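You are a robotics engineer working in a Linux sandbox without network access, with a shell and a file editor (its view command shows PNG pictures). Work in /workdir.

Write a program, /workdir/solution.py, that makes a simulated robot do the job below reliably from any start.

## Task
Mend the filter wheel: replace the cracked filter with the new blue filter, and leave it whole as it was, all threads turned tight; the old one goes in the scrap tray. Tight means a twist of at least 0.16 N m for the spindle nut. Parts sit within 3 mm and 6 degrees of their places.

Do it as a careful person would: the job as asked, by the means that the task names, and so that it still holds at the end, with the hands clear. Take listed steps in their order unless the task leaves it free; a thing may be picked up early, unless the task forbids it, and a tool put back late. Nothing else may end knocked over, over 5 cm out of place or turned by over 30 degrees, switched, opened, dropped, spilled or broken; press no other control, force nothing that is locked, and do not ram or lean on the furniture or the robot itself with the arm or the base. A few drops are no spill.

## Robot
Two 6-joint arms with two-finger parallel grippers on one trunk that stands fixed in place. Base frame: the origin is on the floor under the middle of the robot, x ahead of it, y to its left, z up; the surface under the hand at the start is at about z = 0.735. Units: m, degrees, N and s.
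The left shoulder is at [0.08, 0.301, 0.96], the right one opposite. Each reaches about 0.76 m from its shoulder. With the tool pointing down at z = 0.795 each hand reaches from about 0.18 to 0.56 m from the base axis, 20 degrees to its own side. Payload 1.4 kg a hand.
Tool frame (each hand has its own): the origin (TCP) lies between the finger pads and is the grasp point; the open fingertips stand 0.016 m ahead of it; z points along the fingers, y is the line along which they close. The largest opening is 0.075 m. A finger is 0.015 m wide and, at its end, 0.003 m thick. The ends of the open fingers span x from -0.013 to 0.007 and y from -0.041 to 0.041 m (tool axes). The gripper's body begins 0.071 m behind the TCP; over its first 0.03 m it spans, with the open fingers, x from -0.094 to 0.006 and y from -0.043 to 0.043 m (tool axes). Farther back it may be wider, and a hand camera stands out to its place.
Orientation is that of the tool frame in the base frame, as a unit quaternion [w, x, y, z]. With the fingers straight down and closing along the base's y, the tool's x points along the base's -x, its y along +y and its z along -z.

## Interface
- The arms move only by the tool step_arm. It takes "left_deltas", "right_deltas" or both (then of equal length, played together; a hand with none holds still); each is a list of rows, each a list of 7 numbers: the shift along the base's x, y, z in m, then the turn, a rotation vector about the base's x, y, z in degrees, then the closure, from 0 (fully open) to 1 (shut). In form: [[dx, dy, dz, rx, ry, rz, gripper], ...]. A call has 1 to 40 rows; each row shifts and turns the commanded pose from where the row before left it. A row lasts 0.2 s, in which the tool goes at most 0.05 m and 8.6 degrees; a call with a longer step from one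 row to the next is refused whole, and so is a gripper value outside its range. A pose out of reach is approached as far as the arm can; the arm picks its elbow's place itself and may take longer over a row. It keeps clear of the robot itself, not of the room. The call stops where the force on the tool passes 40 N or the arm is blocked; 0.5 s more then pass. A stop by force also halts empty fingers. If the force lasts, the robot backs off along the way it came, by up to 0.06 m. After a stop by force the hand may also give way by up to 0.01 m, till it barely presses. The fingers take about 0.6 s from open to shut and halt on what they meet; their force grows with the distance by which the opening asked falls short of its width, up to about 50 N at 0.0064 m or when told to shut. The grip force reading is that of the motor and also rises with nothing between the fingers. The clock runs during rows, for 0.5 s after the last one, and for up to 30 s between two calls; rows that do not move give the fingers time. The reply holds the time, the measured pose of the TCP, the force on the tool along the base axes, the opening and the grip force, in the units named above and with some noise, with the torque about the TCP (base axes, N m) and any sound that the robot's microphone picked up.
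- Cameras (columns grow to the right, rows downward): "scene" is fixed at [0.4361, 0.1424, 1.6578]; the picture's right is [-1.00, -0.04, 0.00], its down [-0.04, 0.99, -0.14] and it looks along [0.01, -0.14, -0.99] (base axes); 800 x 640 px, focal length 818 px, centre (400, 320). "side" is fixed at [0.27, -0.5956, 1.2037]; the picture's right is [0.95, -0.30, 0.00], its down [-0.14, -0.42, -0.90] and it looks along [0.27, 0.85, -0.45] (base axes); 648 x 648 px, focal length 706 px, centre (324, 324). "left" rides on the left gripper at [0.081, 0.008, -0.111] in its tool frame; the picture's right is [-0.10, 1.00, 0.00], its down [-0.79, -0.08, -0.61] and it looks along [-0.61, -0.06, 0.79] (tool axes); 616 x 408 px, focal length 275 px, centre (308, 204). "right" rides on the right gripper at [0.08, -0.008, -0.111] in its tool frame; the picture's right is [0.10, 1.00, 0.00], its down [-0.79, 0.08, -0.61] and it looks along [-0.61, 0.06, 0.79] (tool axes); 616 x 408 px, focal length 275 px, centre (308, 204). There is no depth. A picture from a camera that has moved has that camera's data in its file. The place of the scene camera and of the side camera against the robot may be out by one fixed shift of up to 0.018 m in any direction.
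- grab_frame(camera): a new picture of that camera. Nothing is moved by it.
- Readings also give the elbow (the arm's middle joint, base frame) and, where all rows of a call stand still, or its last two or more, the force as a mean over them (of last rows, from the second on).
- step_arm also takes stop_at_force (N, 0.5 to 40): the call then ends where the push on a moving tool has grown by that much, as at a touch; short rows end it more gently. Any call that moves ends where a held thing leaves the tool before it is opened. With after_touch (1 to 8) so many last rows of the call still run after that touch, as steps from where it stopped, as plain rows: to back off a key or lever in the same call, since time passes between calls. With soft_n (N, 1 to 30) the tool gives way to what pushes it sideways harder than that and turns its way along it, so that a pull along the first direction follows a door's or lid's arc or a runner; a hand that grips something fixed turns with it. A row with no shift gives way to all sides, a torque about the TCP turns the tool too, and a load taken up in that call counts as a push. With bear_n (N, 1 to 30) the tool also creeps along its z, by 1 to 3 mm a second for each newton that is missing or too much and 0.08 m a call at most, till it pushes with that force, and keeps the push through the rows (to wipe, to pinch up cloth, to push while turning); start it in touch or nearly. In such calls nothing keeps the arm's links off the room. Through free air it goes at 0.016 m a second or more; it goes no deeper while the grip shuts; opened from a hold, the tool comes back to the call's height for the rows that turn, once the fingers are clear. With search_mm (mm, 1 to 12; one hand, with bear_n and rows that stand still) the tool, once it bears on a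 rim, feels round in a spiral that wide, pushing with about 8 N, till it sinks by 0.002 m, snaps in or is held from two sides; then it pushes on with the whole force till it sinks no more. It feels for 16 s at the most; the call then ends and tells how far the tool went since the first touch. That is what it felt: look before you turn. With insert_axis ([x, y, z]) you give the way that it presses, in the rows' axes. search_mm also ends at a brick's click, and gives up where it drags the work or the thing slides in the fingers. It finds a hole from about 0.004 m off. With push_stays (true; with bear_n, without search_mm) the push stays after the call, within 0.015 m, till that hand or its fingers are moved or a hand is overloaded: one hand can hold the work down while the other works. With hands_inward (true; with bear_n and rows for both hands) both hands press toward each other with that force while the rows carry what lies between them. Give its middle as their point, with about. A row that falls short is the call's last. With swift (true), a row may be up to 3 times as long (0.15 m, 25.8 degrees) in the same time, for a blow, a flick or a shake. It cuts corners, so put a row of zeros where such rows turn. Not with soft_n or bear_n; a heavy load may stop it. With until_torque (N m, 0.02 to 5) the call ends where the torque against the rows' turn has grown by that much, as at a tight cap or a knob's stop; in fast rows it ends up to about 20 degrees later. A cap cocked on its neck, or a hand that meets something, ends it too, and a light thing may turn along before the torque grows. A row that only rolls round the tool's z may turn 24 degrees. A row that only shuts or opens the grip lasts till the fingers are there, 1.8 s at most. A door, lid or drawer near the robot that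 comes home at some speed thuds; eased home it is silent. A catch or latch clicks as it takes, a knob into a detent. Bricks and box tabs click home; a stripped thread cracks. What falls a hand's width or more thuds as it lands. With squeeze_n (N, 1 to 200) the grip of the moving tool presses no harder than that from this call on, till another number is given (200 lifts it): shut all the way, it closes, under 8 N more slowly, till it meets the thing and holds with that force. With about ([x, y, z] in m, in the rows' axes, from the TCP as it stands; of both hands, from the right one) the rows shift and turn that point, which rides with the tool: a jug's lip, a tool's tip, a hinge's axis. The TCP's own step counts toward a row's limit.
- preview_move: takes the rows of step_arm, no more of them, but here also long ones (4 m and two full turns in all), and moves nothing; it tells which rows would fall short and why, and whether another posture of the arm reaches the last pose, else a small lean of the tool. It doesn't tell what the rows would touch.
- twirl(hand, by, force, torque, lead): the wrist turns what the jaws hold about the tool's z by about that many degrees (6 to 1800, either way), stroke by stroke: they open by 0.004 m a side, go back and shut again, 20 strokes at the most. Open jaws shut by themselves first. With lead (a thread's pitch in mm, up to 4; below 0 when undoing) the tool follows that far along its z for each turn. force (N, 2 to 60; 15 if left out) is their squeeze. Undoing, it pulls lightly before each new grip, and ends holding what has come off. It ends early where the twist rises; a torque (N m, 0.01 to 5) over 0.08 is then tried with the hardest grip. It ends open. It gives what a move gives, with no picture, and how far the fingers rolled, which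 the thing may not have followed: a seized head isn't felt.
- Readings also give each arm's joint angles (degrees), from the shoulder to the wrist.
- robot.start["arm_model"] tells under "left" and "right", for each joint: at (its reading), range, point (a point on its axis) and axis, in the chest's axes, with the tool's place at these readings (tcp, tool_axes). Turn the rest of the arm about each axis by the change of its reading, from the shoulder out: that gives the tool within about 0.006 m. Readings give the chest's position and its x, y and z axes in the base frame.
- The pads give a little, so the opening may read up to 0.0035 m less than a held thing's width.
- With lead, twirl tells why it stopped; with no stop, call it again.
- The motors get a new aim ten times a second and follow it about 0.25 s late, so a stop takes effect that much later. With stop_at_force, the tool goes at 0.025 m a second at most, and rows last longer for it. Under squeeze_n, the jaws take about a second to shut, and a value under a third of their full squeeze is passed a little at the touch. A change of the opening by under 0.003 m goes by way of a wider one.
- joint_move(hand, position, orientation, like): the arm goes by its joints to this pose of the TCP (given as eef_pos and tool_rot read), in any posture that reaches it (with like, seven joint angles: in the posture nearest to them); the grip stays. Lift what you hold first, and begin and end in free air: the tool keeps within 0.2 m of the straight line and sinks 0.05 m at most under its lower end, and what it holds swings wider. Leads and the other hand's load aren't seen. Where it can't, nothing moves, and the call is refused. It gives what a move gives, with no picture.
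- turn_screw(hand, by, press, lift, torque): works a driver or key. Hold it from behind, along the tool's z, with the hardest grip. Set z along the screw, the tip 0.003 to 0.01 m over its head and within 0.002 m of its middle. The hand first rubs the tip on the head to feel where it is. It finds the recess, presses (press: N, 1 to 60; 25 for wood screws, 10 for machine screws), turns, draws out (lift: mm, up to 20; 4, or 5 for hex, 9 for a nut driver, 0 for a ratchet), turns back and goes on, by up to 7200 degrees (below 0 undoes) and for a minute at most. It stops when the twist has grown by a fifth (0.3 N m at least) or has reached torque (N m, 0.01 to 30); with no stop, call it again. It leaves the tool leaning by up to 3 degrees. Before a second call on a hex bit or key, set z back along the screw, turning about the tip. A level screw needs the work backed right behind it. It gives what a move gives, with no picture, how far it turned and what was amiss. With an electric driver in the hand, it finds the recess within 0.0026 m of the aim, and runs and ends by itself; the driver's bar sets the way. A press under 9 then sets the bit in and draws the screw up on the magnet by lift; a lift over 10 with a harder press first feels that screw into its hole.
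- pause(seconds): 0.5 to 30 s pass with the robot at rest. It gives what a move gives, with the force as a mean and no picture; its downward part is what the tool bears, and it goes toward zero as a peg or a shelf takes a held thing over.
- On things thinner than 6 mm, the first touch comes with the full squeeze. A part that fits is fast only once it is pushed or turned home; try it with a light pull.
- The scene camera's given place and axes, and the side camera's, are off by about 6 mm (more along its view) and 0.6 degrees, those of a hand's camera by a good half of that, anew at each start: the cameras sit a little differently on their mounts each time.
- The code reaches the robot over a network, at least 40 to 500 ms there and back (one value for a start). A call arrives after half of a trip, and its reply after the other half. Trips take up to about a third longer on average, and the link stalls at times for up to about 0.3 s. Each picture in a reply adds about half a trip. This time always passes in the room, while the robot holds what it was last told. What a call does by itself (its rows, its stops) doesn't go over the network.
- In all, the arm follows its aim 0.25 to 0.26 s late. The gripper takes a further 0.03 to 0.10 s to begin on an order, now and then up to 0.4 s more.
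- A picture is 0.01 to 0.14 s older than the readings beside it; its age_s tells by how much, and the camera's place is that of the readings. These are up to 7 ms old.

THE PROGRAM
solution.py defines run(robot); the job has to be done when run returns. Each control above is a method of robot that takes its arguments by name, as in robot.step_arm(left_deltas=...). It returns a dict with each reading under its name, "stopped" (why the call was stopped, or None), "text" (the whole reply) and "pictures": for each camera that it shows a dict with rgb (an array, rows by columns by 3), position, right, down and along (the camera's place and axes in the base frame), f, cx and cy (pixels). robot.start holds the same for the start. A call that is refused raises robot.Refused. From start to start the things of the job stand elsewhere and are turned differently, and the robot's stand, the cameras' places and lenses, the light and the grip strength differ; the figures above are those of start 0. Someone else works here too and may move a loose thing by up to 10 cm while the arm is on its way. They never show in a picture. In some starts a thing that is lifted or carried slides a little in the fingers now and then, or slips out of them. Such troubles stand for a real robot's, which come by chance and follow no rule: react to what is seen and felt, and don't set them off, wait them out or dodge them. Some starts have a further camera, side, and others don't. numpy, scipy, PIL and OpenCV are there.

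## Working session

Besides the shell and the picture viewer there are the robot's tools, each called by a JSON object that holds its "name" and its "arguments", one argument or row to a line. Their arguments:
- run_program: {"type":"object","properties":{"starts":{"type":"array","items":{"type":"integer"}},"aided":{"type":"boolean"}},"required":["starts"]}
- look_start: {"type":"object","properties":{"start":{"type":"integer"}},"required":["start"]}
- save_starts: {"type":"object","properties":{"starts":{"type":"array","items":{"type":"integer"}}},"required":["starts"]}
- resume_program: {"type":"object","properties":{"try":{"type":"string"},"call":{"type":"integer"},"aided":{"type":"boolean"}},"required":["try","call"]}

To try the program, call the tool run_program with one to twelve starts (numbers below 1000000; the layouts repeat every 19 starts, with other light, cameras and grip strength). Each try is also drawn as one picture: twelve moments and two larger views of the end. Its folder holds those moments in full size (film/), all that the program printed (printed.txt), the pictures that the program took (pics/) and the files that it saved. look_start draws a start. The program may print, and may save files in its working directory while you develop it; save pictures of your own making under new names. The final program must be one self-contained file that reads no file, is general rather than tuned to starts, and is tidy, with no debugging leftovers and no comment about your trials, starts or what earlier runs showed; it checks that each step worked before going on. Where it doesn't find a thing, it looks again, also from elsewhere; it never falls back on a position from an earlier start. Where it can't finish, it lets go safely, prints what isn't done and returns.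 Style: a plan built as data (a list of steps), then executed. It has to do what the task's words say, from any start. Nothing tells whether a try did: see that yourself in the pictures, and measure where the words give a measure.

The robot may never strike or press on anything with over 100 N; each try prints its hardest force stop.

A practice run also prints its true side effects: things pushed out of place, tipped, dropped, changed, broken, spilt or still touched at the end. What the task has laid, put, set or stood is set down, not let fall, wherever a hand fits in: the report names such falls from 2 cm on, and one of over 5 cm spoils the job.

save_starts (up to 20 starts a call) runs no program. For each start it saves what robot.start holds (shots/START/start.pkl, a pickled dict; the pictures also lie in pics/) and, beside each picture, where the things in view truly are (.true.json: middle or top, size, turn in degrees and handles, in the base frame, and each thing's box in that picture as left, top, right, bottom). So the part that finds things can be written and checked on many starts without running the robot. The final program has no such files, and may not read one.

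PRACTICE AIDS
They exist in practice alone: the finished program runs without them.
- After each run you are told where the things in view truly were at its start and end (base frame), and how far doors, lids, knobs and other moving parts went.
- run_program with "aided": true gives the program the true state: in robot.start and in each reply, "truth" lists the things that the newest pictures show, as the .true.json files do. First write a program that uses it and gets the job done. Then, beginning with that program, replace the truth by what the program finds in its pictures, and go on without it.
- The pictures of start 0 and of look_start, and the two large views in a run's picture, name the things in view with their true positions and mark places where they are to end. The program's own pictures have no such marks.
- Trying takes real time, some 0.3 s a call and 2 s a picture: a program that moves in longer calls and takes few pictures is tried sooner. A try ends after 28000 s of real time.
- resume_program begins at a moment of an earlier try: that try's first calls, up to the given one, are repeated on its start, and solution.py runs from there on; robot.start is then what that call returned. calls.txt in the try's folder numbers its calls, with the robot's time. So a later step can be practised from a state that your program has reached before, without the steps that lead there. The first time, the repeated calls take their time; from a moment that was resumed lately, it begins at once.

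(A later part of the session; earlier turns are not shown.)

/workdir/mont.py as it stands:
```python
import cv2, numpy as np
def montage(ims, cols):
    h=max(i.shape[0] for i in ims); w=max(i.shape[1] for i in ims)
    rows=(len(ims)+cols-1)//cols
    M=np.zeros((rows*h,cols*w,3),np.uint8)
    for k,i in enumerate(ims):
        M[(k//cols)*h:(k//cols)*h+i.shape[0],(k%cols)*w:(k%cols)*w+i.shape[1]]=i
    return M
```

{"name": "run_program", "arguments": {
  "starts": [412,413,414,415,416,417,418,419,420,421,422,423],
  "aided": false
}}

```text
start 412: the program ran to its end; ended at 1233 s after 837 calls; force stops 0; side effects: none; picture: runs/058_start412/film.png
truly, at the start (base frame, m): filter module middle [0.51, 0.287, 0.786], turned -144.0 degrees; blue filter middle [0.499, -0.011, 0.744], turned -99.0 degrees; baffle ring middle [0.483, 0.323, 0.786], turned -144.0 degrees; teal filter middle [0.465, 0.282, 0.776], turned -144.0 degrees; baffle ring middle [0.465, 0.282, 0.786], turned -144.0 degrees; green filter middle [0.492, 0.246, 0.776], turned -144.0 degrees; baffle ring middle [0.492, 0.246, 0.786], turned -144.0 degrees; yellow filter middle [0.536, 0.251, 0.776], turned -144.0 degrees; baffle ring middle [0.536, 0.251, 0.786], turned -144.0 degrees; red filter middle [0.555, 0.292, 0.776], turned -144.0 degrees; baffle ring middle [0.555, 0.292, 0.786], turned -144.0 degrees; purple filter middle [0.528, 0.328, 0.776], turned -144.0 degrees; baffle ring middle [0.528, 0.328, 0.786], turned -144.0 degrees; wheel cover middle [0.51, 0.287, 0.801], turned -144.0 degrees; belt pulley middle [0.51, 0.287, 0.818], turned -144.0 degrees; spindle nut middle [0.51, 0.287, 0.834], turned -144.0 degrees
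truly, at the end (base frame, m): filter module middle [0.51, 0.287, 0.786], turned -144.0 degrees; blue filter middle [0.483, 0.323, 0.776], turned -29.0 degrees; baffle ring middle [0.483, 0.323, 0.786], turned -144.0 degrees; teal filter middle [0.465, 0.282, 0.776], turned -144.0 degrees; baffle ring middle [0.465, 0.282, 0.786], turned -144.0 degrees; green filter middle [0.491, 0.246, 0.776], turned -144.0 degrees; baffle ring middle [0.492, 0.246, 0.786], turned -144.0 degrees; yellow filter middle [0.536, 0.251, 0.776], turned -144.0 degrees; baffle ring middle [0.536, 0.251, 0.786], turned -144.0 degrees; red filter middle [0.554, 0.292, 0.776], turned -144.0 degrees; baffle ring middle [0.554, 0.292, 0.786], turned -144.0 degrees; purple filter middle [0.528, 0.328, 0.776], turned -144.0 degrees; baffle ring middle [0.528, 0.328, 0.786], turned -144.0 degrees; wheel cover middle [0.51, 0.287, 0.801], turned -144.0 degrees; belt pulley middle [0.51, 0.287, 0.818], turned -144.0 degrees; spindle nut middle [0.51, 0.287, 0.834], turned -23.0 degrees
Done.

start 413: the program ran to its end; ended at 993 s after 831 calls; force stops 0; side effects: none; picture: runs/058_start413/film.png
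truly, at the start (base frame, m): filter module middle [0.434, 0.322, 0.786], turned -32.0 degrees; blue filter middle [0.52, -0.087, 0.744], turned -47.0 degrees; baffle ring middle [0.41, 0.284, 0.786], turned -32.0 degrees; teal filter middle [0.455, 0.282, 0.776], turned -32.0 degrees; baffle ring middle [0.455, 0.282, 0.786], turned -32.0 degrees; green filter middle [0.479, 0.32, 0.776], turned -32.0 degrees; baffle ring middle [0.479, 0.32, 0.786], turned -32.0 degrees; yellow filter middle [0.458, 0.36, 0.776], turned -32.0 degrees; baffle ring middle [0.458, 0.36, 0.786], turned -32.0 degrees; red filter middle [0.413, 0.362, 0.776], turned -32.0 degrees; baffle ring middle [0.413, 0.361, 0.786], turned -32.0 degrees; purple filter middle [0.389, 0.323, 0.776], turned -32.0 degrees; baffle ring middle [0.389, 0.323, 0.786], turned -32.0 degrees; wheel cover middle [0.434, 0.322, 0.801], turned -32.0 degrees; belt pulley middle [0.434, 0.322, 0.818], turned -32.0 degrees; spindle nut middle [0.434, 0.322, 0.834], turned -32.0 degrees
truly, at the end (base frame, m): filter module middle [0.434, 0.322, 0.786], turned -32.0 degrees; blue filter middle [0.41, 0.284, 0.776], turned -48.0 degrees; baffle ring middle [0.409, 0.284, 0.786], turned -3.0 degrees; teal filter middle [0.455, 0.282, 0.776], turned -32.0 degrees; baffle ring middle [0.454, 0.282, 0.786], turned -32.0 degrees; green filter middle [0.478, 0.32, 0.776], turned -32.0 degrees; baffle ring middle [0.478, 0.32, 0.786], turned -32.0 degrees; yellow filter middle [0.458, 0.36, 0.776], turned -32.0 degrees; baffle ring middle [0.458, 0.36, 0.786], turned -32.0 degrees; red filter middle [0.413, 0.361, 0.776], turned -32.0 degrees; baffle ring middle [0.413, 0.361, 0.786], turned -32.0 degrees; purple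 filter middle [0.389, 0.323, 0.776], turned -32.0 degrees; baffle ring middle [0.389, 0.323, 0.786], turned -32.0 degrees; wheel cover middle [0.434, 0.322, 0.801], turned -32.0 degrees; belt pulley middle [0.433, 0.322, 0.818], turned -32.0 degrees; spindle nut middle [0.434, 0.322, 0.834], turned 76.0 degrees
Done.

start 414: the program ran to its end; ended at 1071 s after 768 calls; force stops 0; side effects: none; picture: runs/058_start414/film.png
truly, at the start (base frame, m): filter module middle [0.435, 0.244, 0.786], turned -96.0 degrees; blue filter middle [0.543, -0.016, 0.744], turned -7.0 degrees; baffle ring middle [0.39, 0.249, 0.786], turned -96.0 degrees; teal filter middle [0.409, 0.208, 0.776], turned -96.0 degrees; baffle ring middle [0.409, 0.208, 0.786], turned -96.0 degrees; green filter middle [0.454, 0.203, 0.776], turned -96.0 degrees; baffle ring middle [0.454, 0.204, 0.786], turned -96.0 degrees; yellow filter middle [0.48, 0.24, 0.776], turned -96.0 degrees; baffle ring middle [0.48, 0.24, 0.786], turned -96.0 degrees; red filter middle [0.461, 0.281, 0.776], turned -96.0 degrees; baffle ring middle [0.461, 0.281, 0.786], turned -96.0 degrees; purple filter middle [0.417, 0.285, 0.776], turned -96.0 degrees; baffle ring middle [0.417, 0.285, 0.786], turned -96.0 degrees; wheel cover middle [0.435, 0.244, 0.801], turned -96.0 degrees; belt pulley middle [0.435, 0.244, 0.818], turned -96.0 degrees; spindle nut middle [0.435, 0.244, 0.834], turned -96.0 degrees
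truly, at the end (base frame, m): filter module middle [0.435, 0.245, 0.786], turned -96.0 degrees; blue filter middle [0.39, 0.249, 0.776], turned -8.0 degrees; baffle ring middle [0.39, 0.249, 0.786], turned -96.0 degrees; teal filter middle [0.409, 0.207, 0.776], turned -95.0 degrees; baffle ring middle [0.409, 0.207, 0.786], turned -96.0 degrees; green filter middle [0.454, 0.204, 0.776], turned -96.0 degrees; baffle ring middle [0.453, 0.204, 0.786], turned -96.0 degrees; yellow filter middle [0.48, 0.24, 0.776], turned -96.0 degrees; baffle ring middle [0.48, 0.24, 0.786], turned -96.0 degrees; red filter middle [0.461, 0.281, 0.776], turned -96.0 degrees; baffle ring middle [0.461, 0.281, 0.786], turned -96.0 degrees; purple filter middle [0.417, 0.285, 0.776], turned -96.0 degrees; baffle ring middle [0.417, 0.285, 0.786], turned -96.0 degrees; wheel cover middle [0.435, 0.244, 0.801], turned -95.0 degrees; belt pulley middle [0.436, 0.244, 0.818], turned -95.0 degrees; spindle nut middle [0.435, 0.245, 0.834], turned 5.0 degrees
fit belt pulley: the belt pulley has moved
Done.

start 415: the program ran to its end; ended at 1089 s after 875 calls; force stops 0; side effects: none; picture: runs/058_start415/film.png
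truly, at the start (base frame, m): filter module middle [0.481, 0.211, 0.786], turned -114.0 degrees; blue filter middle [0.666, 0.097, 0.744], turned -72.0 degrees; baffle ring middle [0.44, 0.23, 0.786], turned -114.0 degrees; teal filter middle [0.445, 0.185, 0.776], turned -114.0 degrees; baffle ring middle [0.445, 0.185, 0.786], turned -115.0 degrees; green filter middle [0.486, 0.166, 0.776], turned -114.0 degrees; baffle ring middle [0.486, 0.166, 0.786], turned -115.0 degrees; yellow filter middle [0.522, 0.192, 0.776], turned -114.0 degrees; baffle ring middle [0.522, 0.192, 0.786], turned -114.0 degrees; red filter middle [0.518, 0.237, 0.776], turned -114.0 degrees; baffle ring middle [0.518, 0.237, 0.786], turned -114.0 degrees; purple filter middle [0.477, 0.256, 0.776], turned -114.0 degrees; baffle ring middle [0.477, 0.256, 0.786], turned -115.0 degrees; wheel cover middle [0.481, 0.211, 0.801], turned -114.0 degrees; belt pulley middle [0.481, 0.211, 0.818], turned -114.0 degrees; spindle nut middle [0.481, 0.211, 0.834], turned -114.0 degrees
truly, at the end (base frame, m): filter module middle [0.481, 0.211, 0.786], turned -115.0 degrees; blue filter middle [0.441, 0.23, 0.776], turned -103.0 degrees; baffle ring middle [0.44, 0.23, 0.786], turned -115.0 degrees; teal filter middle [0.445, 0.185, 0.776], turned -114.0 degrees; baffle ring middle [0.445, 0.185, 0.786], turned -115.0 degrees; green filter middle [0.486, 0.166, 0.776], turned -114.0 degrees; baffle ring middle [0.485, 0.166, 0.786], turned -115.0 degrees; yellow filter middle [0.522, 0.192, 0.776], turned -114.0 degrees; baffle ring middle [0.522, 0.192, 0.786], turned -115.0 degrees; red filter middle [0.518, 0.237, 0.776], turned -115.0 degrees; baffle ring middle [0.518, 0.237, 0.786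], turned -114.0 degrees; purple filter middle [0.477, 0.255, 0.776], turned -114.0 degrees; baffle ring middle [0.477, 0.255, 0.786], turned -115.0 degrees; wheel cover middle [0.481, 0.211, 0.801], turned -114.0 degrees; belt pulley middle [0.481, 0.211, 0.818], turned -115.0 degrees; spindle nut middle [0.481, 0.211, 0.834], turned -5.0 degrees
Done.

start 416: the program ran to its end; ended at 977 s after 828 calls; force stops 0; side effects: none; picture: runs/058_start416/film.png
truly, at the start (base frame, m): filter module middle [0.407, 0.19, 0.786], turned -89.0 degrees; blue filter middle [0.631, 0.137, 0.744], turned -133.0 degrees; baffle ring middle [0.362, 0.19, 0.786], turned -89.0 degrees; teal filter middle [0.385, 0.151, 0.776], turned -89.0 degrees; baffle ring middle [0.385, 0.151, 0.786], turned -89.0 degrees; green filter middle [0.43, 0.151, 0.776], turned -89.0 degrees; baffle ring middle [0.43, 0.151, 0.786], turned -90.0 degrees; yellow filter middle [0.452, 0.19, 0.776], turned -89.0 degrees; baffle ring middle [0.452, 0.19, 0.786], turned -89.0 degrees; red filter middle [0.43, 0.229, 0.776], turned -89.0 degrees; baffle ring middle [0.43, 0.229, 0.786], turned -89.0 degrees; purple filter middle [0.385, 0.229, 0.776], turned -89.0 degrees; baffle ring middle [0.385, 0.229, 0.786], turned -90.0 degrees; wheel cover middle [0.407, 0.19, 0.801], turned -89.0 degrees; belt pulley middle [0.407, 0.19, 0.818], turned -89.0 degrees; spindle nut middle [0.407, 0.19, 0.834], turned -89.0 degrees
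truly, at the end (base frame, m): filter module middle [0.407, 0.19, 0.786], turned -89.0 degrees; blue filter middle [0.363, 0.189, 0.776], turned -133.0 degrees; baffle ring middle [0.363, 0.189, 0.786], turned -74.0 degrees; teal filter middle [0.385, 0.151, 0.776], turned -89.0 degrees; baffle ring middle [0.385, 0.151, 0.786], turned -89.0 degrees; green filter middle [0.43, 0.151, 0.776], turned -90.0 degrees; baffle ring middle [0.43, 0.152, 0.786], turned -90.0 degrees; yellow filter middle [0.452, 0.19, 0.776], turned -89.0 degrees; baffle ring middle [0.452, 0.19, 0.786], turned -89.0 degrees; red filter middle [0.429, 0.229, 0.776], turned -90.0 degrees; baffle ring middle [0.429, 0.229, 0.786], turned -89.0 degrees; purple filter middle [0.385, 0.229, 0.776], turned -90.0 degrees; baffle ring middle [0.385, 0.228, 0.786], turned -89.0 degrees; wheel cover middle [0.408, 0.19, 0.801], turned 151.0 degrees; belt pulley middle [0.407, 0.19, 0.818], turned -95.0 degrees; spindle nut middle [0.407, 0.19, 0.834], turned 23.0 degrees
fit wheel cover: the wheel cover slipped out of the fingers
Done.

start 417: the program ran to its end; ended at 1127 s after 830 calls; force stops 0; side effects: none; picture: runs/058_start417/film.png
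truly, at the start (base frame, m): filter module middle [0.457, 0.169, 0.786], turned -85.0 degrees; blue filter middle [0.535, -0.04, 0.744], turned 107.0 degrees; baffle ring middle [0.412, 0.165, 0.786], turned -85.0 degrees; teal filter middle [0.438, 0.128, 0.776], turned -85.0 degrees; baffle ring middle [0.438, 0.128, 0.786], turned -85.0 degrees; green filter middle [0.483, 0.132, 0.776], turned -85.0 degrees; baffle ring middle [0.483, 0.132, 0.786], turned -85.0 degrees; yellow filter middle [0.502, 0.173, 0.776], turned -85.0 degrees; baffle ring middle [0.502, 0.173, 0.786], turned -85.0 degrees; red filter middle [0.476, 0.21, 0.776], turned -85.0 degrees; baffle ring middle [0.476, 0.21, 0.786], turned -85.0 degrees; purple filter middle [0.431, 0.206, 0.776], turned -85.0 degrees; baffle ring middle [0.431, 0.206, 0.786], turned -85.0 degrees; wheel cover middle [0.457, 0.169, 0.801], turned -85.0 degrees; belt pulley middle [0.457, 0.169, 0.818], turned -85.0 degrees; spindle nut middle [0.457, 0.169, 0.834], turned -85.0 degrees
truly, at the end (base frame, m): filter module middle [0.457, 0.169, 0.786], turned -85.0 degrees; blue filter middle [0.412, 0.165, 0.776], turned 107.0 degrees; baffle ring middle [0.413, 0.166, 0.786], turned -95.0 degrees; teal filter middle [0.438, 0.128, 0.776], turned -85.0 degrees; baffle ring middle [0.438, 0.128, 0.786], turned -85.0 degrees; green filter middle [0.482, 0.132, 0.776], turned -85.0 degrees; baffle ring middle [0.482, 0.132, 0.786], turned -85.0 degrees; yellow filter middle [0.502, 0.173, 0.776], turned -85.0 degrees; baffle ring middle [0.502, 0.173, 0.786], turned -85.0 degrees; baffle ring middle [0.476, 0.209, 0.786], turned -85.0 degrees; purple filter middle [0.431, 0.206, 0.776], turned -85.0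 degrees; baffle ring middle [0.432, 0.205, 0.786], turned -85.0 degrees; wheel cover middle [0.457, 0.169, 0.801], turned -85.0 degrees; belt pulley middle [0.456, 0.169, 0.818], turned -85.0 degrees; spindle nut middle [0.457, 0.169, 0.834], turned 25.0 degrees; cracked filter middle [0.588, -0.161, 0.748], turned -83.0 degrees
Done.

start 418: the program ran to its end; ended at 1127 s after 873 calls; force stops 0; side effects: none; picture: runs/058_start418/film.png
truly, at the start (base frame, m): filter module middle [0.49, 0.202, 0.786], turned -94.0 degrees; blue filter middle [0.583, 0.045, 0.744], turned -150.0 degrees; baffle ring middle [0.445, 0.205, 0.786], turned -94.0 degrees; teal filter middle [0.465, 0.165, 0.776], turned -94.0 degrees; baffle ring middle [0.465, 0.165, 0.786], turned -94.0 degrees; green filter middle [0.51, 0.162, 0.776], turned -94.0 degrees; baffle ring middle [0.51, 0.162, 0.786], turned -94.0 degrees; yellow filter middle [0.535, 0.199, 0.776], turned -94.0 degrees; baffle ring middle [0.535, 0.199, 0.786], turned -94.0 degrees; red filter middle [0.515, 0.239, 0.776], turned -94.0 degrees; baffle ring middle [0.515, 0.239, 0.786], turned -94.0 degrees; purple filter middle [0.47, 0.242, 0.776], turned -94.0 degrees; baffle ring middle [0.47, 0.242, 0.786], turned -94.0 degrees; wheel cover middle [0.49, 0.202, 0.801], turned -94.0 degrees; belt pulley middle [0.49, 0.202, 0.818], turned -94.0 degrees; spindle nut middle [0.49, 0.202, 0.834], turned -94.0 degrees
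truly, at the end (base frame, m): filter module middle [0.49, 0.202, 0.786], turned -94.0 degrees; blue filter middle [0.444, 0.205, 0.776], turned -151.0 degrees; baffle ring middle [0.444, 0.204, 0.786], turned -95.0 degrees; teal filter middle [0.465, 0.165, 0.776], turned -94.0 degrees; baffle ring middle [0.465, 0.164, 0.786], turned -94.0 degrees; green filter middle [0.51, 0.162, 0.776], turned -94.0 degrees; baffle ring middle [0.509, 0.161, 0.786], turned -94.0 degrees; yellow filter middle [0.535, 0.199, 0.776], turned -94.0 degrees; baffle ring middle [0.535, 0.199, 0.786], turned -94.0 degrees; red filter middle [0.515, 0.239, 0.776], turned -94.0 degrees; baffle ring middle [0.514, 0.239, 0.786], turned -94.0 degrees; purple filter middle [0.47, 0.242, 0.776], turned -94.0 degrees; baffle ring middle [0.47, 0.242, 0.786], turned -94.0 degrees; wheel cover middle [0.49, 0.202, 0.801], turned -94.0 degrees; belt pulley middle [0.489, 0.202, 0.818], turned -94.0 degrees; spindle nut middle [0.49, 0.202, 0.834], turned -92.0 degrees
Done.

start 419: the program ran to its end; ended at 1552 s after 1127 calls; force stops 0; side effects: none; picture: runs/058_start419/film.png
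truly, at the start (base frame, m): filter module middle [0.514, 0.092, 0.786], turned -55.0 degrees; blue filter middle [0.579, -0.062, 0.744], turned -6.0 degrees; baffle ring middle [0.477, 0.066, 0.786], turned -55.0 degrees; teal filter middle [0.518, 0.047, 0.776], turned -55.0 degrees; baffle ring middle [0.518, 0.047, 0.786], turned -55.0 degrees; green filter middle [0.555, 0.073, 0.776], turned -55.0 degrees; baffle ring middle [0.555, 0.073, 0.786], turned -55.0 degrees; yellow filter middle [0.551, 0.118, 0.776], turned -55.0 degrees; baffle ring middle [0.551, 0.118, 0.786], turned -55.0 degrees; red filter middle [0.51, 0.137, 0.776], turned -55.0 degrees; baffle ring middle [0.51, 0.137, 0.786], turned -55.0 degrees; purple filter middle [0.473, 0.111, 0.776], turned -55.0 degrees; baffle ring middle [0.473, 0.111, 0.786], turned -55.0 degrees; wheel cover middle [0.514, 0.092, 0.801], turned -55.0 degrees; belt pulley middle [0.514, 0.092, 0.818], turned -55.0 degrees; spindle nut middle [0.514, 0.092, 0.834], turned -55.0 degrees
truly, at the end (base frame, m): filter module middle [0.514, 0.092, 0.786], turned -55.0 degrees; blue filter middle [0.477, 0.066, 0.776], turned -6.0 degrees; baffle ring middle [0.476, 0.066, 0.786], turned -65.0 degrees; teal filter middle [0.518, 0.047, 0.776], turned -55.0 degrees; baffle ring middle [0.517, 0.047, 0.786], turned -55.0 degrees; green filter middle [0.555, 0.073, 0.776], turned -55.0 degrees; baffle ring middle [0.554, 0.072, 0.786], turned -55.0 degrees; yellow filter middle [0.551, 0.117, 0.776], turned -55.0 degrees; baffle ring middle [0.551, 0.117, 0.786], turned -55.0 degrees; red filter middle [0.51, 0.137, 0.776], turned -55.0 degrees; baffle ring middle [0.51, 0.136, 0.786], turned -55.0 degrees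; purple filter middle [0.473, 0.111, 0.776], turned -55.0 degrees; baffle ring middle [0.474, 0.111, 0.786], turned -55.0 degrees; wheel cover middle [0.514, 0.091, 0.801], turned 5.0 degrees; belt pulley middle [0.515, 0.092, 0.818], turned -48.0 degrees; spindle nut middle [0.514, 0.092, 0.834], turned 29.0 degrees
fit new filter: the new filter does not go onto its seat
fit wheel cover: the wheel cover has moved
fit wheel cover: the wheel cover is not where it was
Done.

start 420: the program ran to its end; ended at 991 s after 834 calls; force stops 0; side effects: none; picture: runs/058_start420/film.png
truly, at the start (base frame, m): filter module middle [0.512, 0.176, 0.786], turned -125.0 degrees; blue filter middle [0.564, -0.073, 0.744], turned 121.0 degrees; baffle ring middle [0.476, 0.202, 0.786], turned -125.0 degrees; teal filter middle [0.472, 0.157, 0.776], turned -125.0 degrees; baffle ring middle [0.472, 0.157, 0.786], turned -125.0 degrees; green filter middle [0.509, 0.132, 0.776], turned -125.0 degrees; baffle ring middle [0.509, 0.132, 0.786], turned -125.0 degrees; yellow filter middle [0.549, 0.151, 0.776], turned -125.0 degrees; baffle ring middle [0.549, 0.151, 0.786], turned -125.0 degrees; red filter middle [0.553, 0.195, 0.776], turned -125.0 degrees; baffle ring middle [0.553, 0.195, 0.786], turned -125.0 degrees; purple filter middle [0.516, 0.221, 0.776], turned -125.0 degrees; baffle ring middle [0.516, 0.221, 0.786], turned -125.0 degrees; wheel cover middle [0.512, 0.176, 0.801], turned -125.0 degrees; belt pulley middle [0.512, 0.176, 0.818], turned -125.0 degrees; spindle nut middle [0.512, 0.176, 0.834], turned -125.0 degrees
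truly, at the end (base frame, m): filter module middle [0.512, 0.176, 0.786], turned -125.0 degrees; blue filter middle [0.475, 0.202, 0.776], turned 121.0 degrees; baffle ring middle [0.475, 0.202, 0.786], turned -126.0 degrees; teal filter middle [0.472, 0.157, 0.776], turned -125.0 degrees; baffle ring middle [0.472, 0.158, 0.786], turned -125.0 degrees; green filter middle [0.508, 0.132, 0.776], turned -125.0 degrees; baffle ring middle [0.509, 0.132, 0.786], turned -125.0 degrees; yellow filter middle [0.549, 0.151, 0.776], turned -125.0 degrees; baffle ring middle [0.549, 0.151, 0.786], turned -125.0 degrees; red filter middle [0.553, 0.195, 0.776], turned -125.0 degrees; baffle ring middle [0.553, 0.195, 0.786], turned -125.0 degrees; purple filter middle [0.516, 0.221, 0.776], turned -125.0 degrees; baffle ring middle [0.516, 0.221, 0.786], turned -125.0 degrees; wheel cover middle [0.513, 0.176, 0.801], turned -125.0 degrees; belt pulley middle [0.512, 0.177, 0.818], turned -125.0 degrees; spindle nut middle [0.512, 0.176, 0.834], turned -4.0 degrees
Done.

start 421: the program ran to its end; ended at 1136 s after 900 calls; force stops 0; side effects: none; picture: runs/058_start421/film.png
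truly, at the start (base frame, m): filter module middle [0.531, 0.198, 0.786], turned -142.0 degrees; blue filter middle [0.496, -0.033, 0.744], turned -43.0 degrees; baffle ring middle [0.503, 0.233, 0.786], turned -142.0 degrees; teal filter middle [0.486, 0.191, 0.776], turned -142.0 degrees; baffle ring middle [0.486, 0.191, 0.786], turned -142.0 degrees; green filter middle [0.514, 0.156, 0.776], turned -142.0 degrees; baffle ring middle [0.514, 0.156, 0.786], turned -142.0 degrees; yellow filter middle [0.559, 0.162, 0.776], turned -142.0 degrees; baffle ring middle [0.559, 0.162, 0.786], turned -142.0 degrees; red filter middle [0.575, 0.204, 0.776], turned -142.0 degrees; baffle ring middle [0.575, 0.204, 0.786], turned -142.0 degrees; purple filter middle [0.548, 0.239, 0.776], turned -142.0 degrees; baffle ring middle [0.548, 0.239, 0.786], turned -142.0 degrees; wheel cover middle [0.531, 0.198, 0.801], turned -142.0 degrees; belt pulley middle [0.531, 0.198, 0.818], turned -142.0 degrees; spindle nut middle [0.531, 0.198, 0.834], turned -142.0 degrees
truly, at the end (base frame, m): filter module middle [0.531, 0.198, 0.786], turned -142.0 degrees; blue filter middle [0.503, 0.232, 0.776], turned -43.0 degrees; baffle ring middle [0.503, 0.232, 0.786], turned -141.0 degrees; teal filter middle [0.486, 0.191, 0.776], turned -141.0 degrees; baffle ring middle [0.487, 0.191, 0.786], turned -142.0 degrees; green filter middle [0.514, 0.156, 0.776], turned -142.0 degrees; baffle ring middle [0.514, 0.156, 0.786], turned -142.0 degrees; yellow filter middle [0.559, 0.162, 0.776], turned -142.0 degrees; baffle ring middle [0.559, 0.162, 0.786], turned -142.0 degrees; red filter middle [0.575, 0.204, 0.776], turned -142.0 degrees; baffle ring middle [0.575, 0.204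, 0.786], turned -142.0 degrees; purple filter middle [0.547, 0.239, 0.776], turned -142.0 degrees; baffle ring middle [0.547, 0.239, 0.786], turned -142.0 degrees; wheel cover middle [0.531, 0.197, 0.801], turned -142.0 degrees; belt pulley middle [0.531, 0.197, 0.818], turned -141.0 degrees; spindle nut middle [0.531, 0.198, 0.834], turned -35.0 degrees
Done.

start 422: the program ran to its end; ended at 1212 s after 829 calls; force stops 0; side effects: none; picture: runs/058_start422/film.png
truly, at the start (base frame, m): filter module middle [0.539, 0.208, 0.786], turned -97.0 degrees; blue filter middle [0.534, 0.041, 0.744], turned 63.0 degrees; baffle ring middle [0.494, 0.214, 0.786], turned -97.0 degrees; teal filter middle [0.511, 0.172, 0.776], turned -97.0 degrees; baffle ring middle [0.511, 0.172, 0.786], turned -97.0 degrees; green filter middle [0.556, 0.166, 0.776], turned -97.0 degrees; baffle ring middle [0.556, 0.166, 0.786], turned -97.0 degrees; yellow filter middle [0.583, 0.202, 0.776], turned -97.0 degrees; baffle ring middle [0.583, 0.202, 0.786], turned -97.0 degrees; red filter middle [0.566, 0.244, 0.776], turned -97.0 degrees; baffle ring middle [0.566, 0.244, 0.786], turned -97.0 degrees; purple filter middle [0.521, 0.249, 0.776], turned -97.0 degrees; baffle ring middle [0.521, 0.249, 0.786], turned -97.0 degrees; wheel cover middle [0.539, 0.208, 0.801], turned -97.0 degrees; belt pulley middle [0.539, 0.208, 0.818], turned -97.0 degrees; spindle nut middle [0.539, 0.208, 0.834], turned -97.0 degrees
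truly, at the end (base frame, m): filter module middle [0.539, 0.208, 0.786], turned -97.0 degrees; blue filter middle [0.493, 0.213, 0.776], turned 62.0 degrees; baffle ring middle [0.493, 0.213, 0.786], turned -98.0 degrees; teal filter middle [0.511, 0.172, 0.776], turned -97.0 degrees; baffle ring middle [0.512, 0.172, 0.786], turned -97.0 degrees; green filter middle [0.556, 0.166, 0.776], turned -97.0 degrees; baffle ring middle [0.556, 0.167, 0.786], turned -97.0 degrees; yellow filter middle [0.583, 0.202, 0.776], turned -97.0 degrees; baffle ring middle [0.583, 0.202, 0.786], turned -97.0 degrees; red filter middle [0.566, 0.243, 0.776], turned -97.0 degrees; baffle ring middle [0.566, 0.243, 0.786], turned -97.0 degrees; purple filter middle [0.521, 0.249, 0.776], turned -97.0 degrees; baffle ring middle [0.521, 0.249, 0.786], turned -97.0 degrees; wheel cover middle [0.538, 0.208, 0.801], turned -97.0 degrees; belt pulley middle [0.538, 0.208, 0.818], turned -98.0 degrees; spindle nut middle [0.539, 0.208, 0.834], turned 3.0 degrees
Done.

start 423: the program ran to its end; ended at 1473 s after 1083 calls; force stops 0; side effects: none; picture: runs/058_start423/film.png
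truly, at the start (base frame, m): filter module middle [0.541, 0.162, 0.786], turned -86.0 degrees; blue filter middle [0.76, 0.084, 0.744], turned 83.0 degrees; baffle ring middle [0.496, 0.159, 0.786], turned -86.0 degrees; teal filter middle [0.521, 0.121, 0.776], turned -86.0 degrees; baffle ring middle [0.521, 0.121, 0.786], turned -86.0 degrees; green filter middle [0.566, 0.124, 0.776], turned -86.0 degrees; baffle ring middle [0.566, 0.124, 0.786], turned -86.0 degrees; yellow filter middle [0.586, 0.165, 0.776], turned -86.0 degrees; baffle ring middle [0.586, 0.165, 0.786], turned -86.0 degrees; red filter middle [0.561, 0.202, 0.776], turned -86.0 degrees; baffle ring middle [0.561, 0.202, 0.786], turned -86.0 degrees; purple filter middle [0.516, 0.199, 0.776], turned -86.0 degrees; baffle ring middle [0.516, 0.199, 0.786], turned -86.0 degrees; wheel cover middle [0.541, 0.162, 0.801], turned -86.0 degrees; belt pulley middle [0.541, 0.162, 0.818], turned -86.0 degrees; spindle nut middle [0.541, 0.162, 0.834], turned -86.0 degrees
truly, at the end (base frame, m): filter module middle [0.541, 0.162, 0.786], turned -86.0 degrees; blue filter middle [0.496, 0.158, 0.776], turned 145.0 degrees; baffle ring middle [0.497, 0.158, 0.786], turned -86.0 degrees; teal filter middle [0.521, 0.121, 0.776], turned -86.0 degrees; baffle ring middle [0.522, 0.121, 0.786], turned -86.0 degrees; green filter middle [0.566, 0.124, 0.776], turned -86.0 degrees; baffle ring middle [0.566, 0.125, 0.786], turned -86.0 degrees; yellow filter middle [0.586, 0.165, 0.776], turned -86.0 degrees; baffle ring middle [0.585, 0.165, 0.786], turned -86.0 degrees; red filter middle [0.561, 0.202, 0.776], turned -86.0 degrees; baffle ring middle [0.561, 0.202, 0.786], turned -86.0 degrees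; purple filter middle [0.516, 0.199, 0.776], turned -86.0 degrees; baffle ring middle [0.516, 0.199, 0.786], turned -86.0 degrees; wheel cover middle [0.542, 0.162, 0.801], turned -86.0 degrees; belt pulley middle [0.542, 0.161, 0.818], turned -62.0 degrees; spindle nut middle [0.541, 0.162, 0.834], turned -8.0 degrees
Done.
```

```bash
cd /workdir && python3 ends.py 058; cat ends.py; cmp solution.py old/final_058.py && echo same; sed -n 1,140p solution.py
```

```text
import sys,glob,cv2,numpy as np
from mont import montage
ims=[]
for d in sorted(glob.glob(f'runs/{sys.argv[1]}_*')):
    f=sorted(glob.glob(d+'/film/*.png'))[-1];i=cv2.imread(f);i=cv2.resize(i,None,fx=400/i.shape[1],fy=400/i.shape[1],interpolation=cv2.INTER_AREA)
    c=np.zeros((330,400,3),np.uint8);h=min(330,i.shape[0]);o=(i.shape[0]-h)//2;c[:h]=i[o:o+h];cv2.putText(c,d.split('_')[-1],(4,18),0,.6,(0,255,255),2);ims.append(c)
cv2.imwrite('v/a.png',montage(ims,4))
same
"""Mend the filter wheel: take it apart down to the cracked filter, scrap that, put the new one in,
and build the wheel up again with the spindle nut tight.

Things are found by fitting their edges to pictures. The module is the landmark that calibrates the
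cameras and the arms, and every grip and every seating is steered by the hand's camera. The steps
are listed in PLAN at the end; each checks its result, and is tried again after a mishap.
"""
from copy import copy
from dataclasses import dataclass
from functools import cached_property
from itertools import islice, product

import cv2
import numpy as np
from scipy.optimize import linprog
from scipy.spatial.transform import Rotation

inv = np.linalg.inv
norm = np.linalg.norm
MM = 0.001
UP = np.array([0.0, 0.0, 1.0])
TABLE = 0.735
CELL = 0.01
GRID = np.mgrid[0.12:0.92:CELL, -0.56:0.68:CELL]
BENCH = np.c_[GRID.reshape(2, -1).T, np.full(GRID[0].size, TABLE)]


# ---------------------------------------------------------------- poses

def pose(rot=None, at=(0, 0, 0)):
    matrix = np.eye(4)
    if rot is not None:
        matrix[:3, :3] = rot
    matrix[:3, 3] = at
    return matrix


def turn(vector):
    """Rotation matrix of a rotation vector in degrees."""
    return Rotation.from_rotvec(np.array(vector, float), degrees=True).as_matrix()


def turn_of(rot):
    return Rotation.from_matrix(rot).as_rotvec(degrees=True)


def spun(degrees):
    return pose(turn(UP * degrees))


def shift(x=0.0, y=0.0, z=0.0):
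    return pose(at=(x, y, z))


def raised(frame, height):
    return shift(z=height) @ frame


def levelled(frame, z):
    """The same spot and heading, upright at height z."""
    return pose(turn(UP * heading(frame[:3, 0])), (*frame[:2, 3], z))


def between(start, end, count):
    """`count` evenly spaced poses that lead from `start` to `end`."""
    spin, way = turn_of(end[:3, :3] @ start[:3, :3].T), end[:3, 3] - start[:3, 3]
    return [pose(turn(spin * share) @ start[:3, :3], start[:3, 3] + way * share)
            for share in np.arange(1, count + 1) / count]


def apart(one, other):
    """Level distance between two poses."""
    return norm(one[:2, 3] - other[:2, 3])


def angle_between(one, other):
    return norm(turn_of(one[:3, :3] @ other[:3, :3].T))


def tilt_of(frame):
    return np.degrees(np.arccos(np.clip(frame[2, 2], -1, 1)))


def carry(frame, points):
    return np.asarray(points) @ frame[:3, :3].T + frame[:3, 3]


def heading(vector):
    return np.degrees(np.arctan2(vector[1], vector[0]))


def wrap(degrees, period=360.0):
    return (degrees + period / 2) % period - period / 2


def unit(vectors):
    return vectors / np.maximum(norm(vectors, axis=-1, keepdims=True), 1e-12)


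def tool_turn(yaw, lean):
    """Fingers down, leaning out by `lean` towards the heading `yaw`."""
    return turn(UP * yaw) @ turn([0, -lean, 0]) @ np.diag([-1.0, 1.0, -1.0])


def yaw_of(tool):
    return heading(np.cross(tool[:3, 1], UP))


# ---------------------------------------------------------------- pictures

class View:
    """A picture with its camera; `fingers` masks what the hand itself hides."""

    def __init__(self, picture, camera=None):
        axes = np.array([picture["right"], picture["down"], picture["along"]]).T
        self.given = pose(Rotation.from_matrix(axes).as_matrix(), picture["position"])
        self.camera = self.given if camera is None else camera
        self.rgb = np.asarray(picture["rgb"])
        self.image = cv2.GaussianBlur(self.rgb.astype(np.float32), (0, 0), 0.6)
        self.focal = picture["f"]
        self.centre = np.array([picture["cx"], picture["cy"]]) - 0.5
        self.fingers = np.zeros(self.rgb.shape[:2], np.uint8)

    @property
    def eye(self):
        return self.camera[:3, 3]

    def project(self, points):
        local = (np.asarray(points) - self.eye) @ self.camera[:3, :3]
        return local[..., :2] / np.maximum(local[..., 2:], 1e-3) * self.focal + self.centre

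    def normals(self, points, tangents):
        along = unit(self.project(points + 1e-4 * tangents) - self.project(points))
        return np.stack([along[..., 1], -along[..., 0]], -1)

    def shows(self, pixels, margin=4):
        size = np.array(self.rgb.shape[1::-1])
        inside = ((pixels > margin) & (pixels < size - 1 - margin)).all(-1)
        index = np.clip(pixels, 0, size - 1).astype(int)
        return inside & (self.fingers[index[..., 1], index[..., 0]] == 0)
```

View /workdir/v/a.png

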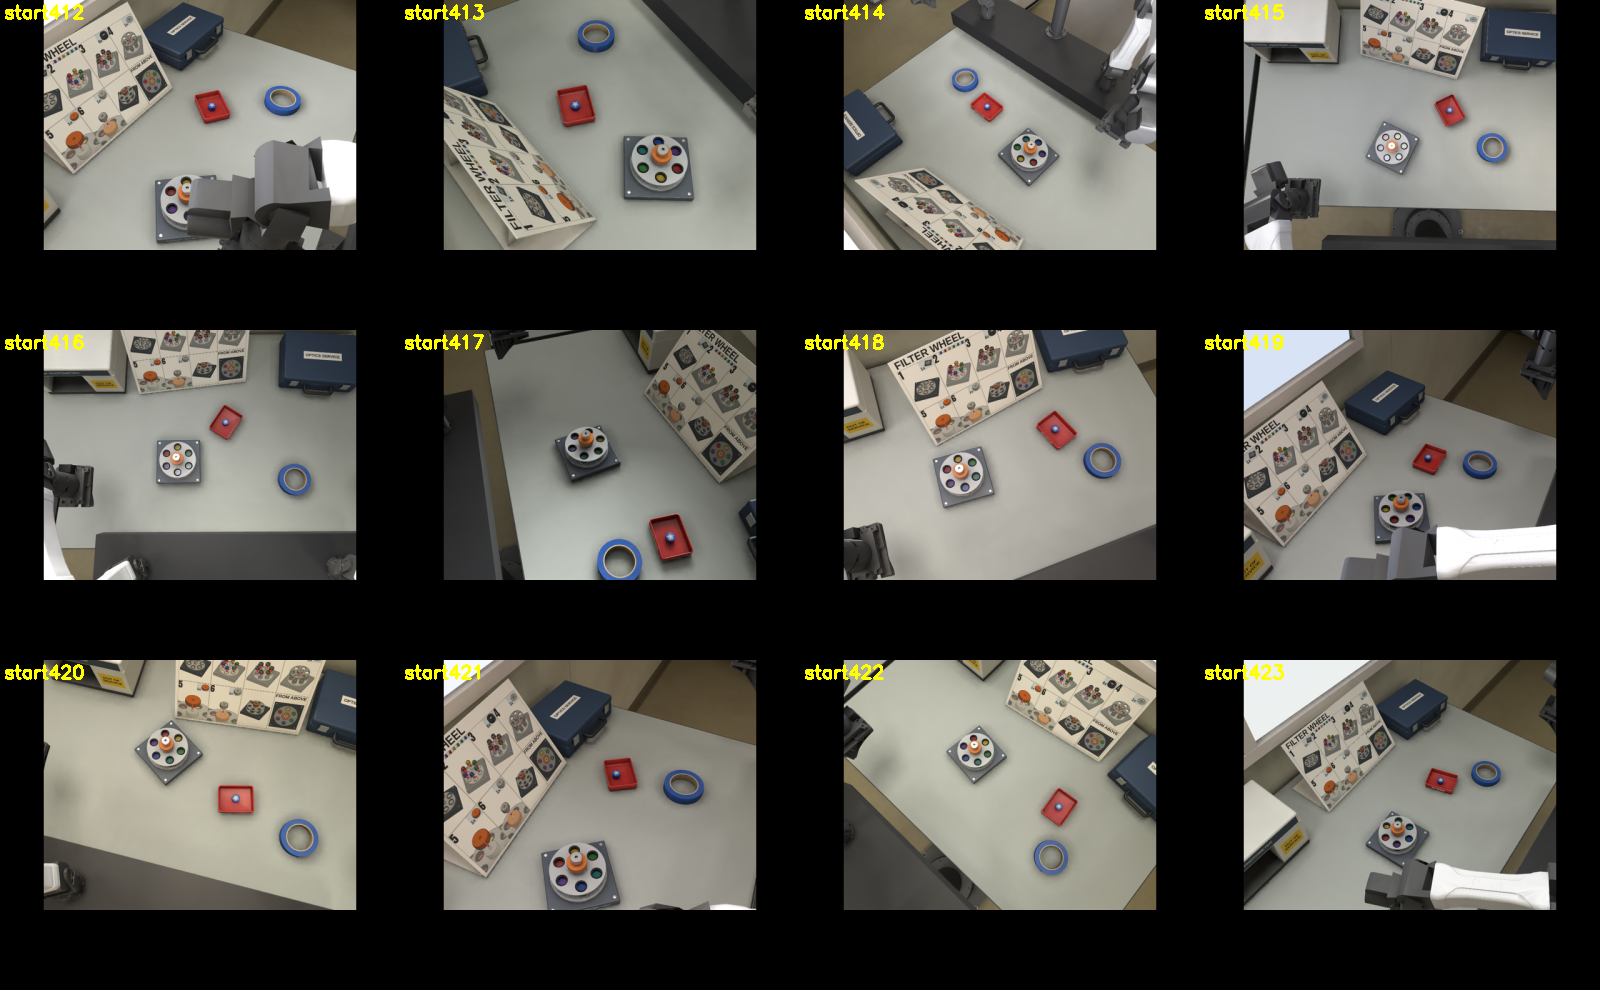

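```bash
cd /workdir && grep -n -i "period\|symmetr\|COVER\b" solution.py | head -60; ls runs/058_start416 runs/058_start416/film; ls runs/058_start416/pics | wc -l; cat pm.py; cat runs/058_start416/printed.txt
```

```text
92:def wrap(degrees, period=360.0):
93:    return (degrees + period / 2) % period - period / 2
591:    """The module without its cover, and without the filter and ring of one slot."""
611:COVER = Shape([rim(64, 4), rim(19, 19.75), rim(18.85, 4, NEAR), rim(3.6, 20)]
656:    period: float = 0
662:    """Sizes in mm. `period`: the turn after which it looks the same again, 0 if it is round.
671:    period: float = 0
682:        self.postures = [Posture(self.shape, np.eye(4), self.period)]
695:        self.posture, self.shape, self.body, self.period = posture, posture.shape, posture.shape, posture.period
703:        return not self.upright and self.period > 0
743:        Thing("wheel cover", COVER, 64, 20, shaded(0.3, 9), 60, Grip(7, 55, 36.7, 25), 56, 47),
793:        span, half = 0.011 + 0.3 * thing.radius * MM, thing.period / 2
820:        yaws = range(0, 360, 15) if posture.waist and posture.period else range(0, posture.period or 1, 4)
1034:        spot = SLOTS[self.slot] if part.seat < self.things["wheel cover"].seat else (0, 0)
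1058:        shut = self.slot is None or self.things["wheel cover"].base is module
1168:        """Spots, with a span, that cover the things on which a part could come to rest."""
1211:                outer = (1.3 if thing.period == 180 else 1) * thing.radius * MM
1302:    """Whether a part is down on its seat; a cover that slopes has a tipped ring under it."""
1309:    return 3 if part.period else 0.5
1475:            step = part.period if part.period and berth.keyed else 10
1476:            first = 0 if part.period else heading(part.place[:3, 0]) - heading(berth.place[:3, 0])
1547:            spins = range(-15, 16, 3) if part.period else (0,)
1619:        A jiggle would tip the rings under the cover, so that is squared up just over them instead."""
1687:    def sweeps(self, arm, cover, part):
1688:        """Ways to sweep a part nearer with the cover held on edge: the hand's path, and where the part ends."""
1689:        edge = carry(cover.at.local, rim(cover.radius, 4, spacing=4)[0])
1694:            way = unit((hand @ cover.at.local)[:3, 2] * (1, 1, 0))
1707:        """Draw a part that no grip reaches towards the nearer arm, with the wheel cover."""
1708:        cover, side = self.scene.things["wheel cover"], "left" if part.place[1, 3] > -0.04 else "right"
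1709:        if part is cover or part.base or cover.base or apart(part.place, pose(at=ARM_FOOT[side])) > RAKING_REACH:
1711:        self.find(cover)
1712:        if side == "right" and apart(cover.place, shift(*HANDOVER)) > 0.15:
1713:            self.bring(cover, list(islice(self.spots(cover, HANDOVER), 3)))
1714:        obstacles, rest = self.scene.obstacles(cover), cover.at
1715:        cost, yaw = min((awkwardness(self.arms[side], grasp(cover, rest.place, yaw, RAKING_GRIP), cover,
1718:            raise Mishap(f"the {side} hand does not get at the wheel cover")
1719:        arm = self.pick(cover, side, yaw, RAKING_GRIP)
1720:        path, end = min(self.sweeps(arm, cover, part), default=(None, None),
1727:            raise Mishap("the wheel cover met no table")
1730:        self.set_down(arm, cover, self.best_turn(arm, cover, [rest]))
1973:    def recover(self):
1989:                    self.recover()
2002:    (Job.set_aside, "wheel cover"),
2007:    (Job.fit, "wheel cover"),
2023:            job.perform(Job.recover)
runs/058_start416:
calls.txt
film
film.png
pics
printed.txt
solution.py

runs/058_start416/film:
00_0s.png
01_28s.png
02_78s.png
03_113s.png
04_167s.png
05_234s.png
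06_369s.png
07_507s.png
08_604s.png
09_707s.png
10_879s.png
11_977s.png
412
import sys,glob,cv2,numpy as np
from mont import montage
run=glob.glob('runs/'+sys.argv[1]+'*')[0];x0,y0,x1,y1=map(int,sys.argv[3:7]);z=float(sys.argv[7]);ims=[]
for i in sys.argv[2].split(','):
    f=glob.glob(f'{run}/pics/{int(i):03d}_*.png')[0];im=cv2.imread(f)[y0:y1,x0:x1];im=(255*(im/255.)**.7).astype(np.uint8)
    im=cv2.resize(im,None,fx=z,fy=z,interpolation=cv2.INTER_CUBIC);cv2.putText(im,i,(4,18),0,.6,(0,255,255),2);ims.append(im)
cv2.imwrite('v/a.png',montage(ims,int(sys.argv[8])))
fit wheel cover: the wheel cover slipped out of the fingers
Done.
```

View /workdir/runs/058_start416/film.png

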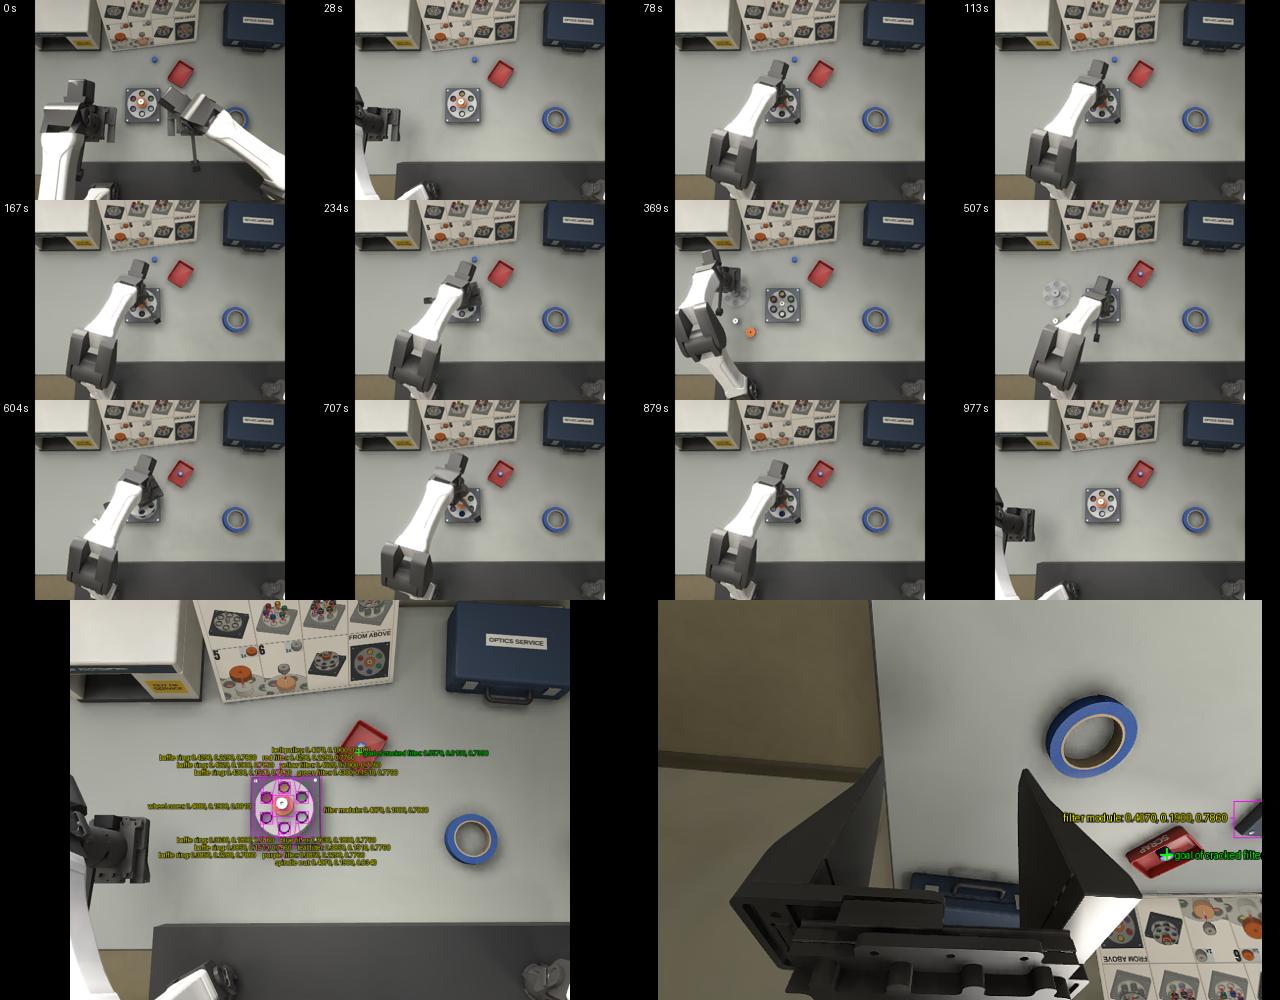

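```bash
cd /workdir && ls runs/058_start416/pics | grep -v json | tr '\n' ' ' | cut -c1-4000; echo; head -5 runs/058_start416/calls.txt; grep -i -c "thud\|crack" runs/058_start4*/calls.txt; sed -n 1465,1500p solution.py
```

```text
000_left.png 000_right.png 000_scene.png 000_side.png 004_scene.png 007_left.png 010_left.png 012_left.png 014_left.png 017_left.png 020_left.png 024_left.png 026_scene.png 029_left.png 032_left.png 034_left.png 036_left.png 038_left.png 045_left.png 047_left.png 054_left.png 062_left.png 070_left.png 073_left.png 080_left.png 088_left.png 096_left.png 104_left.png 111_left.png 118_left.png 125_left.png 136_left.png 139_left.png 141_left.png 151_left.png 153_left.png 163_left.png 165_left.png 175_left.png 178_left.png 189_left.png 191_left.png 202_left.png 204_left.png 215_left.png 217_left.png 229_left.png 249_left.png 252_left.png 254_left.png 256_left.png 258_left.png 260_left.png 262_left.png 267_left.png 287_left.png 291_left.png 293_left.png 295_left.png 297_left.png 299_left.png 301_left.png 306_left.png 325_left.png 329_left.png 331_left.png 333_left.png 335_left.png 337_left.png 339_left.png 345_left.png 364_left.png 368_left.png 370_left.png 372_left.png 374_left.png 376_left.png 378_left.png 380_left.png 385_left.png 386_left.png 406_left.png 409_left.png 411_left.png 413_left.png 415_left.png 417_left.png 420_left.png 425_left.png 447_left.png 450_left.png 452_left.png 454_left.png 456_left.png 458_left.png 460_left.png 465_left.png 467_left.png 469_left.png 471_left.png 479_left.png 482_left.png 487_left.png 489_left.png 491_left.png 493_left.png 495_left.png 497_left.png 501_left.png 503_left.png 505_left.png 508_left.png 510_left.png 512_left.png 514_left.png 523_left.png 526_left.png 531_left.png 533_left.png 535_left.png 537_left.png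 539_left.png 541_left.png 548_scene.png 551_left.png 554_left.png 557_left.png 559_left.png 561_left.png 563_left.png 565_left.png 567_left.png 569_left.png 574_left.png 576_left.png 578_left.png 580_left.png 582_left.png 584_left.png 586_left.png 607_left.png 609_left.png 616_left.png 620_left.png 623_left.png 625_left.png 627_left.png 629_left.png 631_left.png 633_left.png 636_left.png 638_left.png 640_left.png 642_left.png 660_left.png 664_left.png 669_left.png 671_left.png 673_left.png 675_left.png 677_left.png 679_left.png 681_left.png 684_left.png 686_left.png 688_left.png 690_left.png 698_left.png 701_left.png 705_left.png 707_left.png 709_left.png 711_left.png 713_left.png 719_left.png 721_left.png 723_left.png 730_left.png 732_left.png 740_left.png 742_left.png 749_left.png 751_left.png 758_left.png 760_left.png 768_left.png 775_left.png 782_left.png 790_left.png 792_left.png 799_left.png 806_left.png 808_left.png 815_left.png 817_left.png 825_left.png 827_left.png 834_left.png 836_left.png 838_left.png 845_left.png 847_left.png 855_left.png 857_left.png 864_left.png 871_left.png 

1 1.8 s step_arm
2 6.0 s step_arm
3 6.1 s grab_frame
4 9.2 s step_arm
5 10.4 s step_arm
runs/058_start412/calls.txt:0
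runs/058_start413/calls.txt:0
runs/058_start414/calls.txt:0
runs/058_start415/calls.txt:0
runs/058_start416/calls.txt:0
runs/058_start417/calls.txt:0
runs/058_start418/calls.txt:0
runs/058_start419/calls.txt:0
runs/058_start420/calls.txt:0
runs/058_start421/calls.txt:0
runs/058_start422/calls.txt:0
runs/058_start423/calls.txt:0
                take += np.array([self.tried.count((part, side, yaw, lean)) for yaw in YAWS])
                cost = basic + np.add.outer(take, give) + turning
                if cost.min() < least:
                    least, best = cost.min(), (side, YAWS[cost.min(1).argmin()], lean)
        return least, best

    def best_turn(self, arm, part, berths):
        """Of these berths the one that suits the hand, turned only where the hand needs that."""
        obstacles, held, options = self.scene.obstacles(part), inv(part.at.local), []
        for berth in berths:
            step = part.period if part.period and berth.keyed else 10
            first = 0 if part.period else heading(part.place[:3, 0]) - heading(berth.place[:3, 0])
            for more in np.arange(0, 360, step):
                option = Berth(berth.base, berth.local @ spun(first + more))
                cost = awkwardness(arm, option.place @ held, part, obstacles, 0.03)
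                options.append((cost + reluctance(part) * (more > 0), option))
        cost, best = min(options, key=lambda pair: pair[0], default=(np.inf, None))
        if cost > TOLERABLE * (10 if best and best.base is None else 1):
            raise Mishap(f"the {part.name} cannot be put there as it is held")
        return best

    # ---- picking

    def aim(self, arm, part, yaw, lean, leeway, just_seen):
        """The pose that grips a part, by a new picture; it must not have moved by more than the leeway."""
        expected = part.place
        self.check(arm, part, just_seen)
        if apart(part.place, expected) > leeway or part.lying and angle_between(part.place, expected) > 15:
            raise Mishap(f"the {part.name} has moved")
        return grasp(part, part.place, yaw, lean)

    def close_in(self, arm, part, yaw, lean):
        """Bring the open fingers round a part, steering by the hand's camera."""
        arm.jaws(part.grip.opening * MM)
        yaw = yaw_of(grasp(part, part.place, yaw, lean))
        self.travel(arm, arm.within_reach(raised(grasp(part, part.place, yaw, lean), HOVER)))
```

```bash
cd /workdir && python3 pm.py 058_start416 10,329,531,541,551,554,557,559,620 100 0 516 300 1.3 3
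```

```text
(no output)
```

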